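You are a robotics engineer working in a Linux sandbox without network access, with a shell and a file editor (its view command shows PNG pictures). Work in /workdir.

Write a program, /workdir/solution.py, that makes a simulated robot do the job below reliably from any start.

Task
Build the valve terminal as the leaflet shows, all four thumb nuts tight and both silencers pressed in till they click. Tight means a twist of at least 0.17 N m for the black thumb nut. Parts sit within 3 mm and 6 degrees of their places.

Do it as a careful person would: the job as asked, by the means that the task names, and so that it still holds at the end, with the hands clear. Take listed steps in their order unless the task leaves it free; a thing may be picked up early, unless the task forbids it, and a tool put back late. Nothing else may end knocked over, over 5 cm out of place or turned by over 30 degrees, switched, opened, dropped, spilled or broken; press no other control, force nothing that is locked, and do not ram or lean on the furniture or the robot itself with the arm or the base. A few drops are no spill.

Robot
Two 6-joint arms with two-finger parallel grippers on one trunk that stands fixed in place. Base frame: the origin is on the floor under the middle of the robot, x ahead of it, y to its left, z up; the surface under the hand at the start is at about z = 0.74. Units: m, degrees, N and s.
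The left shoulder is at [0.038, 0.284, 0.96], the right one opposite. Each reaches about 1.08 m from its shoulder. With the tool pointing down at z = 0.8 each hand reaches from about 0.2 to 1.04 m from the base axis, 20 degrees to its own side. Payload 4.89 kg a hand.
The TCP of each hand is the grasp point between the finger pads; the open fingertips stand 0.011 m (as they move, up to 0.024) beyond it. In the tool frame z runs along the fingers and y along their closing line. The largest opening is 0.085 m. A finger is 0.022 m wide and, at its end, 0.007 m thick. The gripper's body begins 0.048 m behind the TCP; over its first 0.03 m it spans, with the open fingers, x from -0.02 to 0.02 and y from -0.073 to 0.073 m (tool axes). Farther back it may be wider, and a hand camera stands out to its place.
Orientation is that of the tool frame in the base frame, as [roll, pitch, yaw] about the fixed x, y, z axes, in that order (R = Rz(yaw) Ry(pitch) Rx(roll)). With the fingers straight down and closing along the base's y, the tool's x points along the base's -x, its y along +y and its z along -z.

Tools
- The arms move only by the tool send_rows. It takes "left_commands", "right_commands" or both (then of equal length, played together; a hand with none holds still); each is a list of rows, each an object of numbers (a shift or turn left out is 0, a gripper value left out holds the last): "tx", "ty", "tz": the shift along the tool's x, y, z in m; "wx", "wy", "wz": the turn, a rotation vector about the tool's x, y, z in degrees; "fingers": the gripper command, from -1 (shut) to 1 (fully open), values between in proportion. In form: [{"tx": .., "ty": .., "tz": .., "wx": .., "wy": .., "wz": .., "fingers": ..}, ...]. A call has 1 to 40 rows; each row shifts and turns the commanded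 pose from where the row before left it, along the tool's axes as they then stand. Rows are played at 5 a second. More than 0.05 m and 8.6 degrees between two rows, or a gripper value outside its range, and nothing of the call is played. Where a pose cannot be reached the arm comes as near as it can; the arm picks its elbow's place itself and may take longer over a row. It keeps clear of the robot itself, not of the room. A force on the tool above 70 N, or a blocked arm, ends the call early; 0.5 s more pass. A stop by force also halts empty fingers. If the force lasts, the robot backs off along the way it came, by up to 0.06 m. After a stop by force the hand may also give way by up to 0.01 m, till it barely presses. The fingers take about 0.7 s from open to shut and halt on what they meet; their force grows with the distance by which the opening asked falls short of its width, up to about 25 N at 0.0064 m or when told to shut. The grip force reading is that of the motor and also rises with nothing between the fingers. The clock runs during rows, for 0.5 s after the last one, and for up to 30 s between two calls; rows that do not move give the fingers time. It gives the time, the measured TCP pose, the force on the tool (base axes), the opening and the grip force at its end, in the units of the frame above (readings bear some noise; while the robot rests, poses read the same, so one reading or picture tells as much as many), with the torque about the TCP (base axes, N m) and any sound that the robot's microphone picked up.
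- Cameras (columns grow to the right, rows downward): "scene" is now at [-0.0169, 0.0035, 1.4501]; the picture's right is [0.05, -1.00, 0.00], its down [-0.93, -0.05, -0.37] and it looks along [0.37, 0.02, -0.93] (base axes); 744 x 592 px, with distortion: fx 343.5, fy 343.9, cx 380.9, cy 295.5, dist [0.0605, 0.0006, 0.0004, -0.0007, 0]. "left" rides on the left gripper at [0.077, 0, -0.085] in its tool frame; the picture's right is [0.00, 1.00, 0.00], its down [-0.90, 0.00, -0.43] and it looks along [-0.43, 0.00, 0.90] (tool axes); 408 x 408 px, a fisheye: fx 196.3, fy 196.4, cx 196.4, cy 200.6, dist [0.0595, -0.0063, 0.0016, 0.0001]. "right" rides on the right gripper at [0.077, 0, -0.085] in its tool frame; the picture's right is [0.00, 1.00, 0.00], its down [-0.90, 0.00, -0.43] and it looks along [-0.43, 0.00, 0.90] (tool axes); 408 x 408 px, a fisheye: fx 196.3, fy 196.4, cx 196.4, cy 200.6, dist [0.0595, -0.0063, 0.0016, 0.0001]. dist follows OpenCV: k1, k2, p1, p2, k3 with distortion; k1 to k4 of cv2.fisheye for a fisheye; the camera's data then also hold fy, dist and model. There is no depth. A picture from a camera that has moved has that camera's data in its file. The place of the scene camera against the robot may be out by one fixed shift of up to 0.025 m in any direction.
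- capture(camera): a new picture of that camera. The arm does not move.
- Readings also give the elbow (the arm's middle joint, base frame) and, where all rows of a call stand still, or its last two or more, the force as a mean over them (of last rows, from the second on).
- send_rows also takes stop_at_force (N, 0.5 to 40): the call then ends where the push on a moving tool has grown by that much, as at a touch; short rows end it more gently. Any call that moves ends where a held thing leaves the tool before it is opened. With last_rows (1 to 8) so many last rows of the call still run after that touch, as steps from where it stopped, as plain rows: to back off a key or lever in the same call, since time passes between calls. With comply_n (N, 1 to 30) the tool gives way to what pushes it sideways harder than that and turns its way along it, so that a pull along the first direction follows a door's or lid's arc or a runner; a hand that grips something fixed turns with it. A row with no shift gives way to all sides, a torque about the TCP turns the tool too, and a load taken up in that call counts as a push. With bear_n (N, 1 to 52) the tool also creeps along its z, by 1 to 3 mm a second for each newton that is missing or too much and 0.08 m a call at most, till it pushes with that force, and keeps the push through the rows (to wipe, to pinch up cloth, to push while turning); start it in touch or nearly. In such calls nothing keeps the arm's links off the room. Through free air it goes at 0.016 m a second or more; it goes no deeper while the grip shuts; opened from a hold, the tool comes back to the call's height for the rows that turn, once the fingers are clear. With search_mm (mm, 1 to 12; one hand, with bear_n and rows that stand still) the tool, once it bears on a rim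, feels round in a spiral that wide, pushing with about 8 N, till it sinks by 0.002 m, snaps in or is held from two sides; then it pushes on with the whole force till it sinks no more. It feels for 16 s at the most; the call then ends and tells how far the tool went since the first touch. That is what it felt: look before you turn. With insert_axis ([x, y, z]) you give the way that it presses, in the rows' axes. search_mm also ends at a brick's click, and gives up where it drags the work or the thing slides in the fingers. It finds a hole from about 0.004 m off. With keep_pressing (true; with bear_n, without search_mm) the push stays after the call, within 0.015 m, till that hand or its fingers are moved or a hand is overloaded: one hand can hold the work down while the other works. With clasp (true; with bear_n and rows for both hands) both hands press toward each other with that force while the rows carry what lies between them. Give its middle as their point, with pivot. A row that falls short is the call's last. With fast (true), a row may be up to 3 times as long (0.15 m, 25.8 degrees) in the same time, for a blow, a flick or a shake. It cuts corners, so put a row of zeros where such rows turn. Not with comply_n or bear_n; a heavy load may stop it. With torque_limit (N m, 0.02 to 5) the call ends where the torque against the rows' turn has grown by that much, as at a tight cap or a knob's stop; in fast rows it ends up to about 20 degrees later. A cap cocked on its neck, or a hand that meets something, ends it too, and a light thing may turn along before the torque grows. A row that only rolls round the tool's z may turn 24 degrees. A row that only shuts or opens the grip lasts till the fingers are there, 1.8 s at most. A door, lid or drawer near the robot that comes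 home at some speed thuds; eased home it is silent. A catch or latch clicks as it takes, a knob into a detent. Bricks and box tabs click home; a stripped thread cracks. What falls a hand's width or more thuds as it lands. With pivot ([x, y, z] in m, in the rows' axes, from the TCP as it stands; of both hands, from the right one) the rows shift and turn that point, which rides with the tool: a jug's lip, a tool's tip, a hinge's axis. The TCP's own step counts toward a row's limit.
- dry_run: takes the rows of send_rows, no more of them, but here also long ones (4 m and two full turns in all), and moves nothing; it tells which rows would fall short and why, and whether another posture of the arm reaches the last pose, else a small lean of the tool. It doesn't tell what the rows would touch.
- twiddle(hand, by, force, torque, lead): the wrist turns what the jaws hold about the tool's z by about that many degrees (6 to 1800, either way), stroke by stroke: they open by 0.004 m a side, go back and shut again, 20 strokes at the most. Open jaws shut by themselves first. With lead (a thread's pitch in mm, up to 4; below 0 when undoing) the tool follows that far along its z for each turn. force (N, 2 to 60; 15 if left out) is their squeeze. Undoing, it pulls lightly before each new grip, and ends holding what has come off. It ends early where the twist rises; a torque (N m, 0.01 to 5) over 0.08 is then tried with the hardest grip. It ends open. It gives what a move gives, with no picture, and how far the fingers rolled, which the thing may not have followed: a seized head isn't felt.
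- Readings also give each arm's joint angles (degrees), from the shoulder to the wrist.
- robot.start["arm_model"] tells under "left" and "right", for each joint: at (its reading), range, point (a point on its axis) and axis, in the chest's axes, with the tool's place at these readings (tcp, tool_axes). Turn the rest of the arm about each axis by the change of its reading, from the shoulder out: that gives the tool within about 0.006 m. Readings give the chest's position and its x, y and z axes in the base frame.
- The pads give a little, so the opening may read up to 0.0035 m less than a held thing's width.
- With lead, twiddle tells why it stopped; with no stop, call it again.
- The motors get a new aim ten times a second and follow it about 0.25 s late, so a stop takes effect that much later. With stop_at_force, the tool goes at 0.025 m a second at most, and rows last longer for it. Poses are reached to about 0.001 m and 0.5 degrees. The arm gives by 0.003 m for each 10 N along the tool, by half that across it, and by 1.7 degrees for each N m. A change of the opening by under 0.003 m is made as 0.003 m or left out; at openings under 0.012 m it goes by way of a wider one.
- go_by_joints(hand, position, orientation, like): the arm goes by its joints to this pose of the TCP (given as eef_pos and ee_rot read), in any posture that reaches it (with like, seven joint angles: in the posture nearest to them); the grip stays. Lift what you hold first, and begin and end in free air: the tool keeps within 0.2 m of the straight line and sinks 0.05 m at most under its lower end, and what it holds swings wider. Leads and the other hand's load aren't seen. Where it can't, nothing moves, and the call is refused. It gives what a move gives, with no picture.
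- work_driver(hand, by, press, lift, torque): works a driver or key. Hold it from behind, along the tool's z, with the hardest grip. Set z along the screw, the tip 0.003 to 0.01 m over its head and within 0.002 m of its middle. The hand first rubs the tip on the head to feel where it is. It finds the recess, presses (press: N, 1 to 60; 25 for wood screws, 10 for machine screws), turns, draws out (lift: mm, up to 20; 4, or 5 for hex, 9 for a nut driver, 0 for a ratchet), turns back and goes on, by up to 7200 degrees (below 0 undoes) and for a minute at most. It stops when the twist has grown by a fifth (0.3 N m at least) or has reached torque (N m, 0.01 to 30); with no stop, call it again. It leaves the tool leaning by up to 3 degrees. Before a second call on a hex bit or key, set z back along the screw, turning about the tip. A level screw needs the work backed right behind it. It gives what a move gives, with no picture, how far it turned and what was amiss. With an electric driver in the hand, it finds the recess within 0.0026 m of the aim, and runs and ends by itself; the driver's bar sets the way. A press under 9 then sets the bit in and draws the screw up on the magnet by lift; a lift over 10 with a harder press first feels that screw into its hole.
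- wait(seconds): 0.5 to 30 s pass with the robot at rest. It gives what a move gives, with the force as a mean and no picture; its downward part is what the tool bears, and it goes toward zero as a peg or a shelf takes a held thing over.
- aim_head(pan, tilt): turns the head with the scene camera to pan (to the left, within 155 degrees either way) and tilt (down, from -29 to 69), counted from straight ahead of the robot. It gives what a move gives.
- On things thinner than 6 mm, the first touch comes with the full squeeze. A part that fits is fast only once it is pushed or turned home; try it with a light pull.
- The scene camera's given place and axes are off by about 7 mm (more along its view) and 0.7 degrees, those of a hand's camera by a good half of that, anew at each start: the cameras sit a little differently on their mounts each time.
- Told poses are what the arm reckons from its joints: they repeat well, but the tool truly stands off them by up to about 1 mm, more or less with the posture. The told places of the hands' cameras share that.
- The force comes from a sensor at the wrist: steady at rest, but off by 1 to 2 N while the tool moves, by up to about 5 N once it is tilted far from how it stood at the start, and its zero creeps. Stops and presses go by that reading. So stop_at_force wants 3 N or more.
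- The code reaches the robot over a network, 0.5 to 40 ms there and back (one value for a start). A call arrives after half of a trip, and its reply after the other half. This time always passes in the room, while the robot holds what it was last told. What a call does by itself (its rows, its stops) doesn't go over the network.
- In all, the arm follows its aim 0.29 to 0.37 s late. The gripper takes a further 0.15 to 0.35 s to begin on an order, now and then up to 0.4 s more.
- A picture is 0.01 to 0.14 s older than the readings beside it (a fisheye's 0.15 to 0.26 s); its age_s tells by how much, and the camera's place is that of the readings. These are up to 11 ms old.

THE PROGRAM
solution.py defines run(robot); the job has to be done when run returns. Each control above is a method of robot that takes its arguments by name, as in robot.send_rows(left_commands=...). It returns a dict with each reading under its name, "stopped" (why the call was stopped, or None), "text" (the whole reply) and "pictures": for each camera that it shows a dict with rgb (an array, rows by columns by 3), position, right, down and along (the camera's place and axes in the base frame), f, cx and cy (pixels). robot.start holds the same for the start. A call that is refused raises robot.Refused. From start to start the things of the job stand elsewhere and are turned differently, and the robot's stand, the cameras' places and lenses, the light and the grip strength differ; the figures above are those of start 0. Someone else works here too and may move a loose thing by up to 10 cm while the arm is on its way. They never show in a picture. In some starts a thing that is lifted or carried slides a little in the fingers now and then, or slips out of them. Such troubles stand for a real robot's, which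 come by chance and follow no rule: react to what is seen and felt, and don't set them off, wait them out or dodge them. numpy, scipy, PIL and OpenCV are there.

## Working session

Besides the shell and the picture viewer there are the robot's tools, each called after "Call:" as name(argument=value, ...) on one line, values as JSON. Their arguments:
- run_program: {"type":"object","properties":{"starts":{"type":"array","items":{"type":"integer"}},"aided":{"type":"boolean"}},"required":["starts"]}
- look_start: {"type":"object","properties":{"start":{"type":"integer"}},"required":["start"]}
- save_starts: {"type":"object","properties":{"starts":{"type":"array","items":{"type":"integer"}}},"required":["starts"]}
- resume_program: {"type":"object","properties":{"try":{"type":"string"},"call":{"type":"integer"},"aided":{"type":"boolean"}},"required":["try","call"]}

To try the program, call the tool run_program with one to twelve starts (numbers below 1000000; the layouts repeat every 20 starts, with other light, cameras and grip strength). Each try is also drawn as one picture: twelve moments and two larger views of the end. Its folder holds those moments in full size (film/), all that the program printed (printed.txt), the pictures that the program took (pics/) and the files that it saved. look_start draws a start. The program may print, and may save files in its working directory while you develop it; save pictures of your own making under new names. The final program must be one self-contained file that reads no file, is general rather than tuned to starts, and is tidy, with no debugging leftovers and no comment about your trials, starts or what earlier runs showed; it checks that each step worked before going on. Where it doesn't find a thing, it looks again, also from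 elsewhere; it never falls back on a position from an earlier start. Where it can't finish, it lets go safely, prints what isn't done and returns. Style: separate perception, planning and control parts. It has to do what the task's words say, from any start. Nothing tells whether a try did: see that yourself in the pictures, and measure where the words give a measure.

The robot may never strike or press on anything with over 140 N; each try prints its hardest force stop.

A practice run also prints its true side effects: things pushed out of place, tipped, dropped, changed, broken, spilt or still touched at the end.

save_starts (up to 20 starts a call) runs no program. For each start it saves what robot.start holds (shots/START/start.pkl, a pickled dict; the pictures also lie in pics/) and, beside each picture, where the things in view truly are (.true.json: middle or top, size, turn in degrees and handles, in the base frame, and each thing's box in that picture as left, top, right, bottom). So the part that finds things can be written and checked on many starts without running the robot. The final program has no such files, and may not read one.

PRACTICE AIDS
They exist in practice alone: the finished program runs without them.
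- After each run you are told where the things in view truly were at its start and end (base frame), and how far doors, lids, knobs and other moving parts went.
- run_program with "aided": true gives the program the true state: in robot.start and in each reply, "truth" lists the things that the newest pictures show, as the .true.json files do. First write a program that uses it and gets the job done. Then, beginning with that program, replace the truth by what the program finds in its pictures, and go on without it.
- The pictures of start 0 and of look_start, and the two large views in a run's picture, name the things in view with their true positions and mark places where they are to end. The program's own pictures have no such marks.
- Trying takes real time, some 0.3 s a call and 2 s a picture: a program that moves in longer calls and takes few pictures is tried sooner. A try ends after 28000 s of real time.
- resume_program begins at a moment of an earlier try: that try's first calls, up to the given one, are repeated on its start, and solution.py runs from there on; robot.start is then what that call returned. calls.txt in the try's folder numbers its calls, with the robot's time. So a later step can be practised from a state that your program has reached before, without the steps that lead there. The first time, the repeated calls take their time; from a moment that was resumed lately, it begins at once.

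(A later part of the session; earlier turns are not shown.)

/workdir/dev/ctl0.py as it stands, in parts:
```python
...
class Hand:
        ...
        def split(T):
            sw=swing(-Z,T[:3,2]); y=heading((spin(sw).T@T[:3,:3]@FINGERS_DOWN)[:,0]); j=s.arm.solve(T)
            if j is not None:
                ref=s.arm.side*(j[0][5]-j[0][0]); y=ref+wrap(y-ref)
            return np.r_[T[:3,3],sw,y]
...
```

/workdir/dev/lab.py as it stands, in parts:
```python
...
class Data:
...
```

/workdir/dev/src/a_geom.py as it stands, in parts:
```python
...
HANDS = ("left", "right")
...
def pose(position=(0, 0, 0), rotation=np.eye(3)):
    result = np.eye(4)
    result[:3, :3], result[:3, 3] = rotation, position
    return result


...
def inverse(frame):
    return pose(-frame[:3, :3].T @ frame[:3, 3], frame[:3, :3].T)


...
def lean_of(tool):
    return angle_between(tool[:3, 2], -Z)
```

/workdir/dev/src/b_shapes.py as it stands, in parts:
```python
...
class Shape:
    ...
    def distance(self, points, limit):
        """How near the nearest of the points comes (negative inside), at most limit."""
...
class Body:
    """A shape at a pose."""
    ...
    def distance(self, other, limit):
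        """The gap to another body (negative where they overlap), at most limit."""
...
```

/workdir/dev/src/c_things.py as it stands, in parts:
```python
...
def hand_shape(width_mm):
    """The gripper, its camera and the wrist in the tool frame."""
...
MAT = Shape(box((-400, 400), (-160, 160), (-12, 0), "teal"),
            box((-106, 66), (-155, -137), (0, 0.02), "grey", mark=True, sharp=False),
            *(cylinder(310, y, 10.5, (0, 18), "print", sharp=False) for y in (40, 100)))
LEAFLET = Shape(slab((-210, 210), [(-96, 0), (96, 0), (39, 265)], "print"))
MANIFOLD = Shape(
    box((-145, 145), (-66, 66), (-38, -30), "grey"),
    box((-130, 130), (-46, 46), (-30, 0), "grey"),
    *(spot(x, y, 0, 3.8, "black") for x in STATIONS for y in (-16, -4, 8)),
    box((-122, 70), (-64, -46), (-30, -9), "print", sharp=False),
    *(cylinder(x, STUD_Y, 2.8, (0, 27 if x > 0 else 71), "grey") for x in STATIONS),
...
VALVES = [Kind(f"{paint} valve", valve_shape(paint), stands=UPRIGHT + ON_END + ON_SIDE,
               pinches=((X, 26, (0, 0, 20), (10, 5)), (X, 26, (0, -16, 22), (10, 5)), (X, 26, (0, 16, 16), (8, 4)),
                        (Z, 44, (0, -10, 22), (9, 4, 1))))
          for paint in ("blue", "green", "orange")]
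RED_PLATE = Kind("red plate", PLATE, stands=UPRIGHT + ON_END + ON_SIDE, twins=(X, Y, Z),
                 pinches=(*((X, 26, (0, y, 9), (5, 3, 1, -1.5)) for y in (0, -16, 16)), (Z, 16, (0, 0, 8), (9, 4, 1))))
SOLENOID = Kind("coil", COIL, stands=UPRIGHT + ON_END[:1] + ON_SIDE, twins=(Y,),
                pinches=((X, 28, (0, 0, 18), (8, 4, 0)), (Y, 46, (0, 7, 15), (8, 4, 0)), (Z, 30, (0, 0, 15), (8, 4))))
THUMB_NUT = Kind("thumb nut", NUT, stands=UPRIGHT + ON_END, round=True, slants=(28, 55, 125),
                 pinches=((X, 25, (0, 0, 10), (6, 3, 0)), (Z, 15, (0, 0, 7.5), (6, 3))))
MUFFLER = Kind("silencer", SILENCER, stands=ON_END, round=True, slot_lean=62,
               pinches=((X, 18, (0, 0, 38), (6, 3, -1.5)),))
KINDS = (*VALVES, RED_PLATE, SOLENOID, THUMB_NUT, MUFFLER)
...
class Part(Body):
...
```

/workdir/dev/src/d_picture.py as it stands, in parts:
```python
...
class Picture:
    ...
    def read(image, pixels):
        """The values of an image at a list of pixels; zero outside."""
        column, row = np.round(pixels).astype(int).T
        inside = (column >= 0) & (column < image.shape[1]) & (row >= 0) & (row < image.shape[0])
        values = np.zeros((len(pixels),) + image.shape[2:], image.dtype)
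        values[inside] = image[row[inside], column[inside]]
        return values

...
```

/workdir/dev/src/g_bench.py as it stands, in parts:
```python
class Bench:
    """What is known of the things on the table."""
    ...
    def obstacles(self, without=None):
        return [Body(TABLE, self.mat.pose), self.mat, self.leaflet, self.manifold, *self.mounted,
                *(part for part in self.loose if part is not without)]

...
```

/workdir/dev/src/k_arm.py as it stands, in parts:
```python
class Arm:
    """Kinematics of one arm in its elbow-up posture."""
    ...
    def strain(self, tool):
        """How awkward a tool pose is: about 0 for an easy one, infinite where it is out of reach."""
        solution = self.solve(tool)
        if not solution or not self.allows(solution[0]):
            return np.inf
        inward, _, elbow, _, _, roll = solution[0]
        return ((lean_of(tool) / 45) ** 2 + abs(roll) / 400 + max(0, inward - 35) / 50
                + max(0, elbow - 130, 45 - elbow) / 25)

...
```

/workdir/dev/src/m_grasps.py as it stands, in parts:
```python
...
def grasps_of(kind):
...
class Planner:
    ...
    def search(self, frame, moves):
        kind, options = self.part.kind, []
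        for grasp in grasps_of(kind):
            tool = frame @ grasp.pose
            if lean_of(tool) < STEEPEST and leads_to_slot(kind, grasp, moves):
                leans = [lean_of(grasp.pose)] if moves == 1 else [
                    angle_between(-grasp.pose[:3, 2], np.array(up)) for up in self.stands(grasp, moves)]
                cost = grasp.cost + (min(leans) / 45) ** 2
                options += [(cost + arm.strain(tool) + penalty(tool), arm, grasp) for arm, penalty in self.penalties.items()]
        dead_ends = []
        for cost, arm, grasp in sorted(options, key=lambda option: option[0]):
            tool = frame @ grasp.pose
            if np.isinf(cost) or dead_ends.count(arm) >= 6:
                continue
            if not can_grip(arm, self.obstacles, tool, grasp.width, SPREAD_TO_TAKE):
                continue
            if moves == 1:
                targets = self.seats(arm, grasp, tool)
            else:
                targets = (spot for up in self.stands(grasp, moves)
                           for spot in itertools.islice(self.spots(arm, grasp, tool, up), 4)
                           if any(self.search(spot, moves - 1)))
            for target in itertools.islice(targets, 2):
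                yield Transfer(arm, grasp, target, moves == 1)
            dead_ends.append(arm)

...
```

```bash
    def hand(self):
        return self.lookout.hand

    def build(self):
        self.lookout.take_stock()
        for slot in LEAFLET_STEPS:
            self.complete(slot)
            self.done.append(slot)

    def complete(self, slot):
        fasten = {THUMB_NUT: self.tighten, MUFFLER: self.press_home}.get(slot.kind, lambda slot: None)
        self.lookout.sweeps = 1
        for _ in range(self.ATTEMPTS):
            try:
                self.put_aside()
                if slot not in self.bench.filled:
                    self.advance(slot)
                if slot in self.bench.filled:
                    return fasten(slot)
            except (Setback, self.robot.Refused) as reason:
                print(f"{slot.name}: {reason}")
                self.get_clear()
        raise Setback(f"the {slot.name} could not be fitted")

    def get_clear(self):
        if self.hand and self.hand.aim[2, 3] < TABLE_HEIGHT + 0.2:
            with contextlib.suppress(Setback):
                self.hand.feel(shifted(self.hand.aim, Z * 0.05), 0.005, 10)

    def planner(self, part, slot):
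        def penalty(hand):
            return lambda tool: 0.5 * (hand is not self.hand) + 1.5 * sum(
                max(gap(tool, failed) / np.array([0.008, 20])) < 1 for failed in self.failed_grasps)
        return Planner(self.bench, part, slot, {hand.arm: penalty(hand) for hand in self.lookout.hands})

    def choose_part(self, slot):
        """A loose part for the slot. If one is missing, it is looked for first."""
        if self.bench.spares(slot.kind)[1] and self.last_handled is not None:
            point, self.last_handled = self.last_handled, None
            self.lookout.search_near(point)
        while not self.bench.spares(slot.kind)[0]:
            if self.lookout.sweeps > 3:
                raise Setback(f"no {slot.kind.name} can be found")
            self.lookout.sweep()
        seat = self.bench.seat(slot)[:3, 3]
        return min(self.bench.spares(slot.kind)[0], key=lambda part: np.linalg.norm(part.middle - seat))

    def advance(self, slot):
        """Make one move: bring a part to the slot, or put it where it can be taken better."""
        part = self.choose_part(slot)
        first = next(self.planner(part, slot).transfers(), None)
        self.lookout.use(first.arm if first else min((hand.arm for hand in self.lookout.hands),
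                                                     key=lambda arm: np.linalg.norm(arm.base - part.middle)))
        self.last_handled = part.middle
        part, pictures = self.lookout.examine(part)
        transfer = self.approach(part, slot)
        self.take(part, transfer.grasp, pictures)
        if transfer.final:
            self.mount(slot, inverse(self.bench.seat(slot)) @ transfer.target)
        else:
            self.set_down(transfer.target)

    def approach(self, part, slot):
        """Bring a hand before the part, for the best transfer that the robot can carry out."""
        for transfer in itertools.islice(self.planner(part, slot).transfers(), 24):
            hand, grip = self.lookout.use(transfer.arm), transfer.grasp.pose
            start, end = part.pose @ grip, transfer.target @ grip
            if (hand.reaches(backed(start, STAND_OFF), start, shifted(start, Z * 0.1))
                    and hand.reaches(shifted(end, Z * 0.1), end, backed(end, STAND_OFF))
                    and hand.travel(backed(start, STAND_OFF), self.bench.obstacles())):
                return transfer
        raise Setback(f"there is no way to take the {part.kind.name}")

    def take(self, part, grasp, pictures):
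        hand, opening = self.hand, grasp.width + SPREAD_TO_TAKE
        hand.set_opening(opening)
        if not self.bench.confirm(part, pictures + [hand.picture()]):
            raise Setback(f"the {part.kind.name} has moved")
        tool = part.pose @ grasp.pose
        hand.move(backed(tool, STAND_OFF - 0.005))
        blocked = hand.feel(tool, 0.005, 5)
        if not blocked:
            hand.move(tool)
            hand.set_opening(0)
        if blocked or not hand.holds(grasp.width):
            self.failed_grasps.append(tool)
            hand.set_opening(opening)
            hand.withdraw()
            raise Setback(f"the fingers did not get round the {part.kind.name}")
        self.bench.loose.remove(part)
        off = (inverse(tool) @ hand.tool)[:3, 3] * (1, 0, 1)
        hand.load = Load(part.shape, inverse(grasp.pose @ pose(off)), part.kind, part.quality, grasp)
        space = hand.space(self.bench.obstacles())
        lifts = [shifted(hand.aim, Z * height) for height in (0.03, 0.05, 0.07, 0.09)]
        if hand.feel(next((lift for lift in lifts if space.room(lift) > 0.005), lifts[-1]), 0.005, 12):
            hand.let_go(opening)
            hand.withdraw()
            raise Setback(f"the {part.kind.name} is caught on something")

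    def carry_over(self, frame, height):
        """Carry the load to that height above a pose of its own."""
        try:
            if not self.hand.travel(shifted(frame @ inverse(self.hand.load.pose), Z * height), self.bench.obstacles()):
                raise Setback("there is no way to carry the part")
        finally:
            self.last_handled = self.hand.tool[:3, 3]

    def set_down(self, frame):
        hand, load = self.hand, self.hand.load
        self.carry_over(frame, 0.03)
        tool = frame @ inverse(load.pose)
        if not hand.feel(shifted(tool, Z * 0.006), 0.003):
            hand.feel(shifted(tool, -Z * 0.008))
        self.bench.loose.append(Part(load.shape, frame, load.kind, load.quality))
        hand.let_go(load.grasp.width + SPREAD_TO_LET_GO)
        hand.withdraw()

    def put_aside(self):
        """Set down on the mat what the working hand still holds."""
        if not (self.hand and self.hand.load):
            return
        hand, load = self.hand, self.hand.load
        planner = self.planner(Part(load.shape, hand.aim @ load.pose, load.kind), None)
        for up in load.grasp.stands:
            for frame in itertools.islice(planner.spots(hand.arm, load.grasp, hand.aim, up), 6):
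                if hand.reaches(frame @ load.grasp.pose):
                    return self.set_down(frame)
        raise Setback(f"there is no place to put the {load.kind.name}")

    def sight_slot(self):
        """Measure the manifold, and the load if there is one, in a new picture."""
        hand, picture, held = self.hand, self.hand.picture(), []
        if hand.load:
            hand.load.pose = measure_load(hand.load, picture)
            held = [Body(hand.load.shape, picture.carrier @ hand.load.pose)]
        if not self.bench.track_manifold([picture], held):
            self.bench.regain_manifold(self.lookout.look_round(self.bench.manifold.middle, 0.27, 2))
            raise Setback("the manifold was not where it had been")
        return picture

    def mount(self, slot, spun):
        """Put the load on its stud or into its port, spun as planned if it is round."""
        hand, load = self.hand, self.hand.load
        seated = lambda: self.bench.seat(slot) @ spun @ inverse(load.pose)
        self.carry_over(self.bench.seat(slot) @ spun, self.CLEAR_OF_STUDS - slot.place[2] * MM)
        self.sight_slot()
        hand.move(raised(seated(), hand.aim[2, 3]))
        if hand.feel(shifted(seated(), Z * (slot.entry + 0.01)), 0.005):
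            raise Setback("something stands over the slot")
        self.sight_slot()
        hand.snaps = 0
        self.slide_home(slot, self.find_entry(slot, seated()))
        hand.let_go(load.grasp.width + SPREAD_TO_LET_GO)
        hand.withdraw()
        picture = self.sight_slot()
        if not slot.rest:
            distance, angle = self.bench.misfit(slot, [picture])
            if distance > 0.003 or angle > 5:
                raise Setback(f"the {slot.kind.name} does not sit at its place")
        self.bench.filled[slot] = slot.rest

    def find_entry(self, slot, seated):
        """Probe till the load goes over its stud or into its port. Gives the tool's pose for its place below."""
        hand = self.hand
        for probe in self.PROBES:
            tool = shifted(seated, probe)
            above = shifted(tool, Z * (slot.entry + 0.004))
            hand.move(raised(hand.aim, above[2, 3]), above)
            hand.feel(shifted(tool, Z * (slot.entry - 0.005)))
            if (hand.tool - tool)[2, 3] < slot.entry - 0.003:
                return tool
        hand.move(shifted(hand.aim, Z * 0.02))
        raise Setback(f"the {slot.kind.name} does not go on")

    def slide_home(self, slot, tool):
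        """Lower the load till it rests. If it lands on the dowel, it is swung a little about the stud."""
        hand, stud = self.hand, carry(self.bench.manifold.pose, np.array([slot.place[0], STUD_Y, 0]) * MM)
        for yaw in (0, 0, 1.3, -1.3, 2.6, -2.6) if not slot.rest else (0, 0):
            swung = pose(stud) @ turned(Z * yaw) @ pose(-stud) @ tool
            if yaw:
                hand.move(raised(swung, hand.aim[2, 3] + 0.003))
            height = (hand.aim - swung)[2, 3]
            if height < 0.016 or not hand.feel(shifted(swung, Z * 0.014), 0.004, 5):
                hand.feel(shifted(swung, Z * (slot.rest - 0.004)), force=5)
            if (hand.tool - swung)[2, 3] < slot.rest + 0.0025:
                return

    def go_over(self, slot, choose):
        """Bring a hand above a slot. choose gives for an arm a tool pose there, or None."""
        for hand in sorted(self.lookout.hands, key=lambda hand: hand is not self.hand):
            tool = choose(hand.arm)
            if tool is not None and self.lookout.use(hand.arm).travel(backed(tool, STAND_OFF), self.bench.obstacles()):
                return hand
        raise Setback(f"no hand gets to the {slot.name}")

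    def tighten(self, slot):
        """Run a thumb nut down with a light grip, stroke by stroke, and tighten it with a firm one."""
        bench, grasp = self.bench, max(grasps_of(THUMB_NUT), key=lambda grasp: -grasp.cost - lean_of(grasp.pose))
        place = lambda: (bench.seat(slot, 1.5 * MM) @ grasp.pose)[:3, 3]
        around = [body for body in bench.obstacles() if gap(body.pose, bench.seat(slot, bench.filled[slot]))[0] > 1e-6]
        ranges = {hand.arm: screwing_range(hand.arm, around, pointing_down(place()), grasp.width) for hand in self.lookout.hands}
        hand = self.go_over(slot, lambda arm: pointing_down(place(), ranges[arm][0]) if len(ranges[arm]) > 8 else None)
        yaws, opening = ranges[hand.arm], grasp.width + SPREAD_TO_LET_GO
        hand.set_opening(opening)
        self.sight_slot()
        start, stroke = pointing_down(place(), yaws[0]), yaws[0] - yaws[-1]
        hand.move(backed(start, STAND_OFF - 0.005))
        try:
            if hand.feel(start, 0.005, 5):
                raise Setback("the fingers did not get round the thumb nut")
            self.screw(slot, start, stroke, grasp.width)
        finally:
            hand.let_go(opening)
            hand.withdraw()
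        bench.filled[slot] = 0.0

    def screw(self, slot, start, stroke, width):
        hand, turns, snug = self.hand, 0.0, False
        while turns < 2 * slot.rest / self.PITCH:
            firm = snug or turns > slot.rest / self.PITCH + 1
            hand.move(start)
            zero = hand.twist
            hand.set_opening(0 if firm else width - 0.0035)
            if not hand.holds(width):
                del self.bench.filled[slot]
                raise Setback("the thumb nut is not on its stud")
            if firm:
                angle, peak = self.turn_firmly(stroke, zero)
                if peak >= self.TIGHT - 0.03:
                    return
            else:
                angle = hand.roll(stroke, advance=self.PITCH * stroke / 360, torque_limit=0.1)
                snug = angle < stroke - 5
            turns += angle / 360
            hand.set_opening(width + SPREAD_TO_LET_GO)
            hand.roll(-angle)
        raise Setback("the thumb nut does not get tight")

    def turn_firmly(self, stroke, zero):
        """Turn till the twist shows that the nut is tight. Gives the angle turned and the highest twist."""
        hand, angle, peak = self.hand, 0.0, 0.0
        while angle < stroke - 6 and peak < self.TIGHT:
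            if peak < 0.05:
                angle += hand.roll(stroke - angle, per_row=8, torque_limit=0.06)
            else:
                angle += hand.roll(6 if peak < 0.12 else 3)
            peak = max(peak, hand.twist - zero)
        return angle, peak

    def press_home(self, slot):
        """Press a silencer in with the tips of the shut fingers till it clicks."""
        bench, snaps = self.bench, self.hand.snaps
        place = lambda: carry(bench.seat(slot), Z * (SILENCER.high[2] + fingertip(0)))

        def choose(arm):
            space, tools = Space(arm, bench.obstacles(), 0), [pointing_down(place(), yaw) for yaw in range(0, 360, 30)]
            return min((tool for tool in tools if space.room(shifted(tool, Z * 0.008)) > 0.003), default=None,
                       key=lambda tool: arm.strain(tool) + gap(tool, self.hand.aim)[1] / 300)

        hand = self.go_over(slot, choose)
        hand.set_opening(0)
        self.sight_slot()
        tool, hand.snaps = pose(place(), hand.aim[:3, :3]), snaps
        hand.move(shifted(tool, Z * 0.012))
        there = hand.feel(shifted(tool, -Z * 0.004))
        for force in (20, 28, 36):
            if there and not hand.snaps:
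                hand.bear(force)
        height = (hand.tool - tool)[2, 3]
        hand.withdraw()
        hand.set_opening(Lookout.TRAVEL_WIDTH)
        if not there:
            del bench.filled[slot]
            raise Setback("the silencer is not in its port")
        if not hand.snaps and height > slot.rest / 2:
            raise Setback("the silencer did not click")
        bench.filled[slot] = 0.0

    def finish(self):
        """Put down what is still held, take the hands away, and tell what is not done."""
        for step in (self.put_aside, lambda: self.lookout.use(None)):
            try:
                step()
            except (Setback, self.robot.Refused) as reason:
                print(reason)
        missing = [slot.name for slot in LEAFLET_STEPS if slot not in self.done]
        print("Not done: " + ", ".join(missing) if missing else "The valve terminal is built.")


def run(robot):
    fitter = Fitter(robot)
    try:
        fitter.build()
    except (Setback, robot.Refused) as reason:
        print(f"Stopping: {reason}")
    finally:
        fitter.finish()
E
sed -i 's/^import functools/import contextlib\nimport functools/' a_geom.py
cd ..; cat > v1.py <<'E'
exec(open('lab.py').read())
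t=time.time()
for k in KINDS: 
    g=grasps_of(k); print(k.name,len(g),round(time.time()-t,1),{up:[m for m in (1,2,3) if stands_ready(k,up,m)][:1] for up in k.stands})
def kind_of(name): return [k for k in KINDS if k.name.split()[-1] in name and ('valve' not in name or k.name==name)][0]
for n in map(int,sys.argv[1:]):
    d=Data(n); b=Bench.__new__(Bench); b.mat=Body(MAT,d.B); b.leaflet=Body(LEAFLET,d.L); b.manifold=Body(MANIFOLD,d.Mfit); b.filled={}
    K={k.name:k for k in KINDS}; b.loose=[Part(K[nm].shape,po,K[nm],0.7) for nm,po in pickle.load(open(f'../tmp/found{n}.pkl','rb'))]
    for p in b.loose:
        if p.kind.round: p.pose=p.pose@turned(Z*(heading(p.pose[2,:3])-90))
    st=d.D['start']; arms=[Arm(st['arm_model'][h],np.array(st['chest position'])) for h in HANDS]; print(n)
    for slot in LEAFLET_STEPS:
        ps=b.spares(slot.kind)[0]
        if not ps: continue
        p=min(ps,key=lambda p:np.linalg.norm(p.middle-b.seat(slot)[:3,3])); out=[]; t=time.time()
        for _ in range(5):
            tr=next(Planner(b,p,slot,{a:(lambda t:0) for a in arms}).transfers(),None)
            if not tr: out.append('NONE'); break
            out.append('%s w%.0f c%.2f lean %.0f>%.0f'%('LR'[arms.index(tr.arm)],tr.grasp.width*1e3,tr.grasp.cost,lean_of(p.pose@tr.grasp.pose),lean_of(tr.target@tr.grasp.pose)))
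            p.pose=tr.target
            if tr.final: break
        b.loose.remove(p)
        if slot.kind is THUMB_NUT: out.append([6*len(screwing_range(a,b.obstacles(),pointing_down(b.seat(slot,0.0295)[:3,3]),0.025)) for a in arms])
        b.filled[slot]=0
        if len(out)>1 or 'c0.00 lean 0>0' not in out[0] or time.time()-t>2: print('   ',slot.name[:28],out,round(time.time()-t,1))
E
OMP_NUM_THREADS=1 python v1.py 0 4 6
```

```text
blue valve 376 0.2 {(0, 0, 1): [1], (0, 1, 0): [2], (0, -1, 0): [2], (1, 0, 0): [3], (-1, 0, 0): [3]}
green valve 376 0.3 {(0, 0, 1): [1], (0, 1, 0): [2], (0, -1, 0): [2], (1, 0, 0): [3], (-1, 0, 0): [3]}
orange valve 376 0.5 {(0, 0, 1): [1], (0, 1, 0): [2], (0, -1, 0): [2], (1, 0, 0): [3], (-1, 0, 0): [3]}
red plate 720 0.7 {(0, 0, 1): [1], (0, 1, 0): [2], (0, -1, 0): [2], (1, 0, 0): [3], (-1, 0, 0): [3]}
coil 384 0.8 {(0, 0, 1): [1], (0, 1, 0): [2], (1, 0, 0): [2], (-1, 0, 0): [2]}
thumb nut 960 1.0 {(0, 0, 1): [1], (0, 1, 0): [2], (0, -1, 0): [2]}
silencer 864 1.1 {(0, 1, 0): [1], (0, -1, 0): [1]}
0
    blue valve ['NONE'] 0.1
    orange valve ['L w26 c0.00 lean 11>0', 'L w26 c0.00 lean 0>0'] 0.1
    coil on the blue valve ['R w46 c0.30 lean 0>0', 'L w28 c0.00 lean 0>0'] 0.2
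    thumb nut on the red plate ['L w25 c0.00 lean 0>0', [84, 90]] 0.5
    thumb nut on the blue valve ['L w25 c0.00 lean 0>0', [294, 294]] 0.4
    thumb nut on the green valve ['R w25 c0.00 lean 0>0', [294, 294]] 0.5
    thumb nut on the orange valv ['L w25 c0.00 lean 0>0', [294, 294]] 0.5
4
    coil on the blue valve ['L w46 c0.30 lean 0>0', 'L w46 c0.54 lean 45>45', 'L w28 c0.00 lean 0>0'] 0.3
    coil on the orange valve ['L w46 c0.54 lean 45>45', 'L w28 c0.00 lean 0>0'] 0.1
    thumb nut on the red plate ['L w25 c0.36 lean 20>15', 'R w25 c0.00 lean 0>0', [90, 84]] 0.7
    thumb nut on the blue valve ['L w25 c0.00 lean 0>0', [294, 294]] 0.4
    thumb nut on the green valve ['L w25 c0.00 lean 0>0', [294, 294]] 0.5
    thumb nut on the orange valv ['R w25 c0.18 lean 0>0', [294, 294]] 0.5
6
    blue valve ['R w44 c1.20 lean 45>45', 'R w26 c0.00 lean 30>60', 'L w26 c0.00 lean 0>0'] 0.4
    coil on the orange valve ['L w28 c0.00 lean 36>15', 'R w28 c0.00 lean 0>0'] 0.1
    thumb nut on the red plate ['R w25 c0.18 lean 26>30', 'R w25 c0.00 lean 0>0', [84, 84]] 0.7
    thumb nut on the blue valve ['R w25 c0.00 lean 0>0', [294, 294]] 0.4
    thumb nut on the green valve ['R w25 c0.00 lean 0>0', [294, 294]] 0.5
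    thumb nut on the orange valv ['L w25 c0.00 lean 0>0', [294, 294]] 0.5
    silencer 2 ['R w18 c0.45 lean 30>60'] 0.1
```

```bash
cd /workdir/dev; sed -i 's/(min(leans) \/ 45) \*\* 2/(min(leans) \/ 45) ** 3/' src/m_grasps.py; sed -i 's/(lean_of(tool) \/ 45) \*\* 2/(lean_of(tool) \/ 45) ** 3/' src/k_arm.py; cat > v2.py <<'E'
exec(open('v1.py').read().split('for n in map')[0].replace('print','(lambda *a:0)'))
n=0
d=Data(n); b=Bench.__new__(Bench); b.mat=Body(MAT,d.B); b.leaflet=Body(LEAFLET,d.L); b.manifold=Body(MANIFOLD,d.Mfit); b.filled={}
K={k.name:k for k in KINDS}; b.loose=[Part(K[nm].shape,po,K[nm],0.7) for nm,po in pickle.load(open(f'../tmp/found{n}.pkl','rb'))]
st=d.D['start']; arms=[Arm(st['arm_model'][h],np.array(st['chest position'])) for h in HANDS]
p=[p for p in b.loose if p.kind.name=='blue valve'][0]; print(inverse(b.mat.pose)@p.pose); ob=b.obstacles(p)
print([round(p.distance(o,0.05),4) for o in ob])
for g in grasps_of(p.kind):
    t=p.pose@g.pose
    if lean_of(t)<50 and g.width>0.04:
        H=Body(hand_shape(56),t)
        print(round(lean_of(t)),g.cost,g.stands,[round(a.strain(t),2) for a in arms],[(i,round(1e3*H.distance(o,0.01),1)) for i,o in enumerate(ob+arms[0].surroundings) if H.distance(o,0.01)<0.0015])
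E
OMP_NUM_THREADS=1 python v2.py
```

```text
[[ 0.     0.002 -1.    -0.408]
 [-0.    -1.    -0.002 -0.032]
 [-1.     0.    -0.    -0.   ]
 [ 0.     0.     0.     1.   ]]
[np.float64(-0.0011), np.float64(0.0081), 0.05, 0.05, 0.05, 0.05, 0.05, 0.05, 0.05, 0.05, 0.05, 0.05, 0.05, 0.05, 0.05, 0.05]
0 0.8999999999999999 [(-1, 0, 0)] [inf, inf] [(1, np.float64(-5.5))]
0 1.2 [(-1, 0, 0)] [inf, inf] [(1, np.float64(-1.9))]
0 1.38 [(-1, 0, 0)] [inf, inf] [(1, np.float64(1.1))]
0 0.8999999999999999 [(-1, 0, 0)] [inf, inf] [(1, np.float64(-5.5))]
0 1.2 [(-1, 0, 0)] [inf, inf] [(1, np.float64(-1.9))]
0 1.38 [(-1, 0, 0)] [inf, inf] [(1, np.float64(1.1))]
15 0.8999999999999999 [] [np.float64(0.67), inf] [(1, np.float64(-6.0))]
15 1.2 [(-1, 0, 0)] [np.float64(0.65), inf] [(1, np.float64(-4.7))]
15 1.38 [(-1, 0, 0)] [np.float64(0.64), inf] [(1, np.float64(-1.8))]
15 0.8999999999999999 [] [np.float64(0.98), inf] [(1, np.float64(-5.2))]
15 1.2 [(-1, 0, 0)] [np.float64(0.97), inf] [(1, np.float64(-4.7))]
15 1.38 [(-1, 0, 0)] [np.float64(0.96), inf] [(1, np.float64(-1.8))]
30 0.8999999999999999 [(0, -1, 0)] [np.float64(0.48), inf] [(0, np.float64(0.5)), (1, np.float64(-5.8))]
30 1.2 [(0, -1, 0), (-1, 0, 0)] [np.float64(0.46), inf] [(1, np.float64(-5.5))]
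30 1.38 [(0, -1, 0), (-1, 0, 0)] [np.float64(0.44), inf] [(1, np.float64(-4.6))]
30 0.8999999999999999 [(0, -1, 0)] [np.float64(0.82), inf] [(0, np.float64(0.5)), (1, np.float64(-5.2)), (5, np.float64(-2.8))]
30 1.2 [(0, -1, 0), (-1, 0, 0)] [np.float64(0.8), inf] [(1, np.float64(-5.3)), (5, np.float64(-2.3))]
30 1.38 [(0, -1, 0), (-1, 0, 0)] [np.float64(0.79), inf] [(1, np.float64(-4.6)), (5, np.float64(-2.3))]
45 0.8999999999999999 [(0, -1, 0)] [np.float64(1.04), inf] [(0, np.float64(-0.7)), (1, np.float64(-6.0)), (5, np.float64(-3.8))]
45 1.2 [(0, -1, 0), (-1, 0, 0)] [np.float64(1.04), inf] [(1, np.float64(-5.4)), (5, np.float64(-3.8))]
45 1.38 [(0, -1, 0), (-1, 0, 0)] [np.float64(1.04), inf] [(1, np.float64(-5.5)), (5, np.float64(-3.8))]
45 0.8999999999999999 [(0, -1, 0)] [np.float64(1.41), inf] [(0, np.float64(-0.7)), (1, np.float64(-5.2)), (5, np.float64(-12.3))]
45 1.2 [(0, -1, 0), (-1, 0, 0)] [np.float64(1.41), inf] [(1, np.float64(-5.6)), (5, np.float64(-13.1))]
45 1.38 [(0, -1, 0), (-1, 0, 0)] [np.float64(1.41), inf] [(1, np.float64(-5.5)), (5, np.float64(-13.1))]
45 0.8999999999999999 [(0, 1, 0)] [inf, np.float64(2.41)] [(0, np.float64(-0.7)), (1, np.float64(-5.2))]
45 1.2 [(0, 1, 0), (-1, 0, 0)] [inf, np.float64(2.4)] [(1, np.float64(-5.6))]
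45 1.38 [(0, 1, 0), (-1, 0, 0)] [inf, np.float64(2.39)] [(1, np.float64(-5.5))]
45 0.8999999999999999 [(0, 1, 0)] [inf, np.float64(2.52)] [(0, np.float64(-0.7)), (1, np.float64(-6.0))]
45 1.2 [(0, 1, 0), (-1, 0, 0)] [inf, np.float64(2.51)] [(1, np.float64(-5.4))]
45 1.38 [(0, 1, 0), (-1, 0, 0)] [inf, np.float64(2.5)] [(1, np.float64(-5.5))]
30 0.8999999999999999 [(0, 1, 0)] [inf, np.float64(1.74)] [(0, np.float64(0.5)), (1, np.float64(-5.2))]
30 1.2 [(0, 1, 0), (-1, 0, 0)] [inf, np.float64(1.73)] [(1, np.float64(-5.3))]
30 1.38 [(0, 1, 0), (-1, 0, 0)] [inf, np.float64(1.73)] [(1, np.float64(-4.6))]
30 0.8999999999999999 [] [inf, np.float64(1.86)] [(0, np.float64(0.5)), (1, np.float64(-5.8))]
30 1.2 [(-1, 0, 0)] [inf, np.float64(1.85)] [(1, np.float64(-5.5))]
30 1.38 [(-1, 0, 0)] [inf, np.float64(1.84)] [(1, np.float64(-4.6))]
15 0.8999999999999999 [] [inf, np.float64(1.73)] [(1, np.float64(-5.2))]
15 1.2 [(-1, 0, 0)] [inf, np.float64(1.73)] [(1, np.float64(-4.7))]
15 1.38 [(-1, 0, 0)] [inf, np.float64(1.73)] [(1, np.float64(-1.8))]
15 0.8999999999999999 [] [inf, np.float64(1.85)] [(1, np.float64(-6.0))]
15 1.2 [(-1, 0, 0)] [inf, np.float64(1.85)] [(1, np.float64(-4.7))]
15 1.38 [(-1, 0, 0)] [inf, np.float64(1.85)] [(1, np.float64(-1.8))]
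```

```bash
cd /workdir/dev; python - <<'E'
s=open('src/c_things.py').read()
s=s.replace("(Z, 44, (0, -10, 22), (9, 4, 1))","(Z, 44, (0, -10, 22), (9, 4, 1, -2, -5, -8))")
s=s.replace("(X, 26, (0, 0, 20), (10, 5))","(X, 26, (0, 0, 20), (10, 5, 0))")
s=s.replace("(5, 3, 1, -1.5)) for y in (0, -16, 16)), (Z, 16, (0, 0, 8), (9, 4, 1))","(5, 3, 1, -1.5, -5)) for y in (0, -16, 16)),\n                          (Z, 16, (0, 0, 8), (9, 4, 1, -2, -5))")
s=s.replace("pinches=((X, 28, (0, 0, 18), (8, 4, 0)), (Y, 46, (0, 7, 15), (8, 4, 0)), (Z, 30, (0, 0, 15), (8, 4))))","pinches=((X, 28, (0, 0, 18), (8, 4, 0)), (Y, 46, (0, 7, 15), (8, 4, 0, -3, -6)),\n                         (Z, 30, (0, 0, 15), (8, 4, 0, -3, -6))))")
s=s.replace("(X, 25, (0, 0, 10), (6, 3, 0)), (Z, 15, (0, 0, 7.5), (6, 3))","(X, 25, (0, 0, 10), (6, 3, 0.5)), (Z, 15, (0, 0, 7.5), (6, 3, -1))")
s=s.replace("pinches=((X, 18, (0, 0, 38), (6, 3, -1.5)),))","pinches=((X, 18, (0, 0, 38), (6, 3, 1, -1)), (Z, 55, (0, 0, 27.5), (6, 3))))")
open('src/c_things.py','w').write(s)
E
OMP_NUM_THREADS=1 python v1.py 0 3 6 9 10 11 12 14 15 18 19 | grep -v "294, 294" | tail -n +8
```

```text
0
    blue valve ['L w44 c1.74 lean 15>15', 'L w44 c1.20 lean 30>60', 'L w26 c0.00 lean 45>45', 'L w26 c0.00 lean 0>0'] 1.2
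    orange valve ['L w26 c0.00 lean 11>0', 'L w26 c0.00 lean 0>0'] 0.2
    coil on the blue valve ['R w46 c0.96 lean 0>0'] 0.2
    thumb nut on the red plate ['L w25 c0.00 lean 0>0', [84, 90]] 0.9
3
    thumb nut on the red plate ['L w25 c0.00 lean 0>0', [90, 84]] 0.7
6
    blue valve ['R w44 c1.20 lean 45>45', 'R w26 c0.60 lean 45>45', 'L w26 c0.00 lean 0>0'] 0.3
    coil on the orange valve ['L w28 c0.00 lean 36>15', 'R w28 c0.00 lean 0>0'] 0.2
    thumb nut on the red plate ['R w25 c0.18 lean 26>30', 'R w25 c0.00 lean 0>0', [84, 84]] 1.3
    silencer 1 ['R w18 c0.00 lean 15>15'] 0.2
    silencer 2 ['R w18 c0.42 lean 30>60'] 0.1
9
    blue valve ['L w26 c0.00 lean 0>1'] 0.1
    green valve ['L w26 c0.00 lean 0>1'] 0.0
    orange valve ['R w26 c0.00 lean 0>1'] 0.0
    red plate ['R w26 c0.00 lean 13>0', 'R w26 c0.00 lean 0>1'] 0.3
    coil on the blue valve ['R w28 c0.00 lean 0>1'] 0.0
    coil on the green valve ['L w28 c0.00 lean 0>1'] 0.0
    coil on the orange valve ['L w46 c0.30 lean 45>45', 'L w28 c0.00 lean 0>1'] 0.2
    thumb nut on the red plate ['L w25 c0.00 lean 0>1', [90, 96]] 1.0
    silencer 1 ['L w18 c0.00 lean 0>1'] 0.2
    silencer 2 ['L w18 c0.00 lean 0>1'] 0.2
10
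    thumb nut on the red plate ['R w25 c0.00 lean 0>0', [90, 90]] 0.9
11
    thumb nut on the red plate ['R w25 c0.00 lean 0>0', [84, 84]] 0.6
12
    green valve ['R w26 c0.00 lean 13>0', 'L w26 c0.00 lean 0>0'] 0.2
    coil on the blue valve ['L w46 c0.30 lean 0>0', 'L w46 c0.54 lean 45>45', 'L w28 c0.00 lean 0>0'] 0.4
    thumb nut on the red plate ['L w25 c0.00 lean 0>0', [84, 84]] 0.7
    silencer 1 ['R w18 c0.00 lean 0>0', 'L w18 c0.42 lean 45>45'] 0.2
14
    blue valve ['L w44 c1.20 lean 45>45', 'R w26 c0.00 lean 45>45', 'L w26 c0.00 lean 0>0'] 0.3
    thumb nut on the red plate ['R w25 c0.00 lean 0>0', [84, 84]] 0.5
15
    orange valve ['L w44 c0.90 lean 53>45', 'R w26 c0.00 lean 45>45', 'L w26 c0.00 lean 0>0'] 0.4
    coil on the green valve ['L w28 c0.00 lean 7>15', 'L w28 c0.00 lean 0>0'] 0.2
    thumb nut on the red plate ['R w25 c0.00 lean 0>0', [84, 84]] 0.8
18
    orange valve ['R w26 c0.00 lean 8>15', 'R w26 c0.00 lean 0>0'] 0.1
    red plate ['R w26 c0.30 lean 0>0'] 0.1
    thumb nut on the red plate ['NONE', [84, 90]] 1.1
    silencer 1 ['L w18 c0.18 lean 0>0', 'L w18 c0.30 lean 30>60'] 0.2
    silencer 2 ['R w18 c0.00 lean 15>15'] 0.1
19
    thumb nut on the red plate ['R w25 c0.00 lean 0>0', [90, 84]] 0.7
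    thumb nut on the blue valve ['R w25 c0.00 lean 0>0', 'L w25 c0.00 lean 0>0', [294, 0]] 0.5
```

```bash
cd /workdir/dev; sed -i 's/^n=0/n=int(sys.argv[1])/; s/p=\[p for p in b.loose if p.kind.name==.blue valve.\]\[0\]/p=[p for p in b.loose if p.kind.name==sys.argv[2] and not is_level(p)][0]; p.pose=p.pose@turned(Z*(heading(p.pose[2,:3])-90)); print(inverse(b.mat.pose)@b.leaflet.pose)/; s/if lean_of(t)<50 and g.width>0.04:/if lean_of(t)<40 and g.width>0.02 and abs(g.pose[0,1])>0.99:/; s/hand_shape(56)/hand_shape(37)/; s/round(a.strain(t),2)/float(round(a.strain(t),2))/; s/round(1e3\*H.distance(o,0.01),1)/float(round(1e3*H.distance(o,0.01),1))/' v2.py; OMP_NUM_THREADS=1 python v2.py 18 "thumb nut" | cut -c1-150
```

```text
[[ 0.999  0.05   0.    -0.027]
 [-0.05   0.999  0.     0.32 ]
 [ 0.     0.     1.    -0.012]
 [ 0.     0.     0.     1.   ]]
[[-0.984  0.1   -0.147  0.079]
 [-0.177 -0.554  0.813  0.164]
 [-0.     0.827  0.563 -0.006]
 [ 0.     0.     0.     1.   ]]
[np.float64(-0.0014), np.float64(-0.0001), np.float64(0.0267), np.float64(0.0411), 0.05, 0.05, 0.05, 0.05, 0.05, 0.05, 0.05, 0.05, 0.05, 0.05, 0.05, 0
34 0.0 [(0, 1, 0)] [0.7, 0.46] [(0, 1.5), (1, -3.7), (3, -14.1)]
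34 0.18 [(0, 1, 0)] [0.7, 0.46] [(1, -3.5), (3, -11.6)]
34 0.32999999999999996 [(0, 1, 0)] [0.71, 0.46] [(1, -3.1), (3, -9.6)]
34 0.0 [(0, 1, 0)] [0.92, inf] [(0, 1.5), (1, -2.8), (3, 0.7)]
34 0.18 [(0, 1, 0)] [0.92, inf] [(1, -2.7), (3, 0.7)]
34 0.32999999999999996 [(0, 1, 0)] [0.92, inf] [(1, -3.0)]
19 0.0 [(0, 1, 0)] [0.26, 0.1] [(1, -3.1)]
19 0.18 [(0, 1, 0)] [0.26, 0.1] [(1, -3.0)]
19 0.32999999999999996 [(0, 1, 0)] [0.26, 0.1] [(1, -2.9)]
19 0.0 [(0, 1, 0)] [0.48, inf] [(1, -2.6)]
19 0.18 [(0, 1, 0)] [0.48, inf] [(1, -2.4)]
19 0.32999999999999996 [(0, 1, 0)] [0.48, inf] [(1, -2.9)]
4 0.0 [(0, 1, 0)] [0.11, 0.02] [(1, -3.3)]
4 0.18 [(0, 1, 0)] [0.11, 0.02] [(1, -3.0)]
4 0.32999999999999996 [(0, 1, 0)] [0.11, 0.02] [(1, -0.5)]
4 0.0 [(0, 1, 0)] [0.34, inf] [(1, -3.1)]
4 0.18 [(0, 1, 0)] [0.34, inf] [(1, -3.0)]
4 0.32999999999999996 [(0, 1, 0)] [0.34, inf] [(1, -0.5)]
11 0.0 [] [0.11, 0.03] [(1, -3.1)]
11 0.18 [(0, 1, 0)] [0.11, 0.03] [(1, -0.6)]
11 0.32999999999999996 [(0, 0, 1), (0, 1, 0)] [0.11, 0.03] []
11 0.0 [] [0.36, inf] [(1, -3.2), (2, -22.7)]
11 0.18 [(0, 1, 0)] [0.36, inf] [(1, -0.3), (2, -21.9)]
11 0.32999999999999996 [(0, 0, 1), (0, 1, 0)] [0.36, inf] [(2, -21.2)]
26 0.0 [] [0.27, 0.2] [(1, -1.0), (2, -13.4)]
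26 0.18 [(0, 0, 1)] [0.27, 0.2] [(2, -13.3)]
26 0.32999999999999996 [(0, 0, 1), (0, 1, 0)] [0.27, 0.2] [(2, -13.2)]
26 0.0 [] [0.55, inf] [(1, -0.9), (2, -51.2)]
26 0.18 [(0, 0, 1)] [0.55, inf] [(1, 1.1), (2, -51.1)]
26 0.32999999999999996 [(0, 0, 1)] [0.55, inf] [(2, -51.0)]
```

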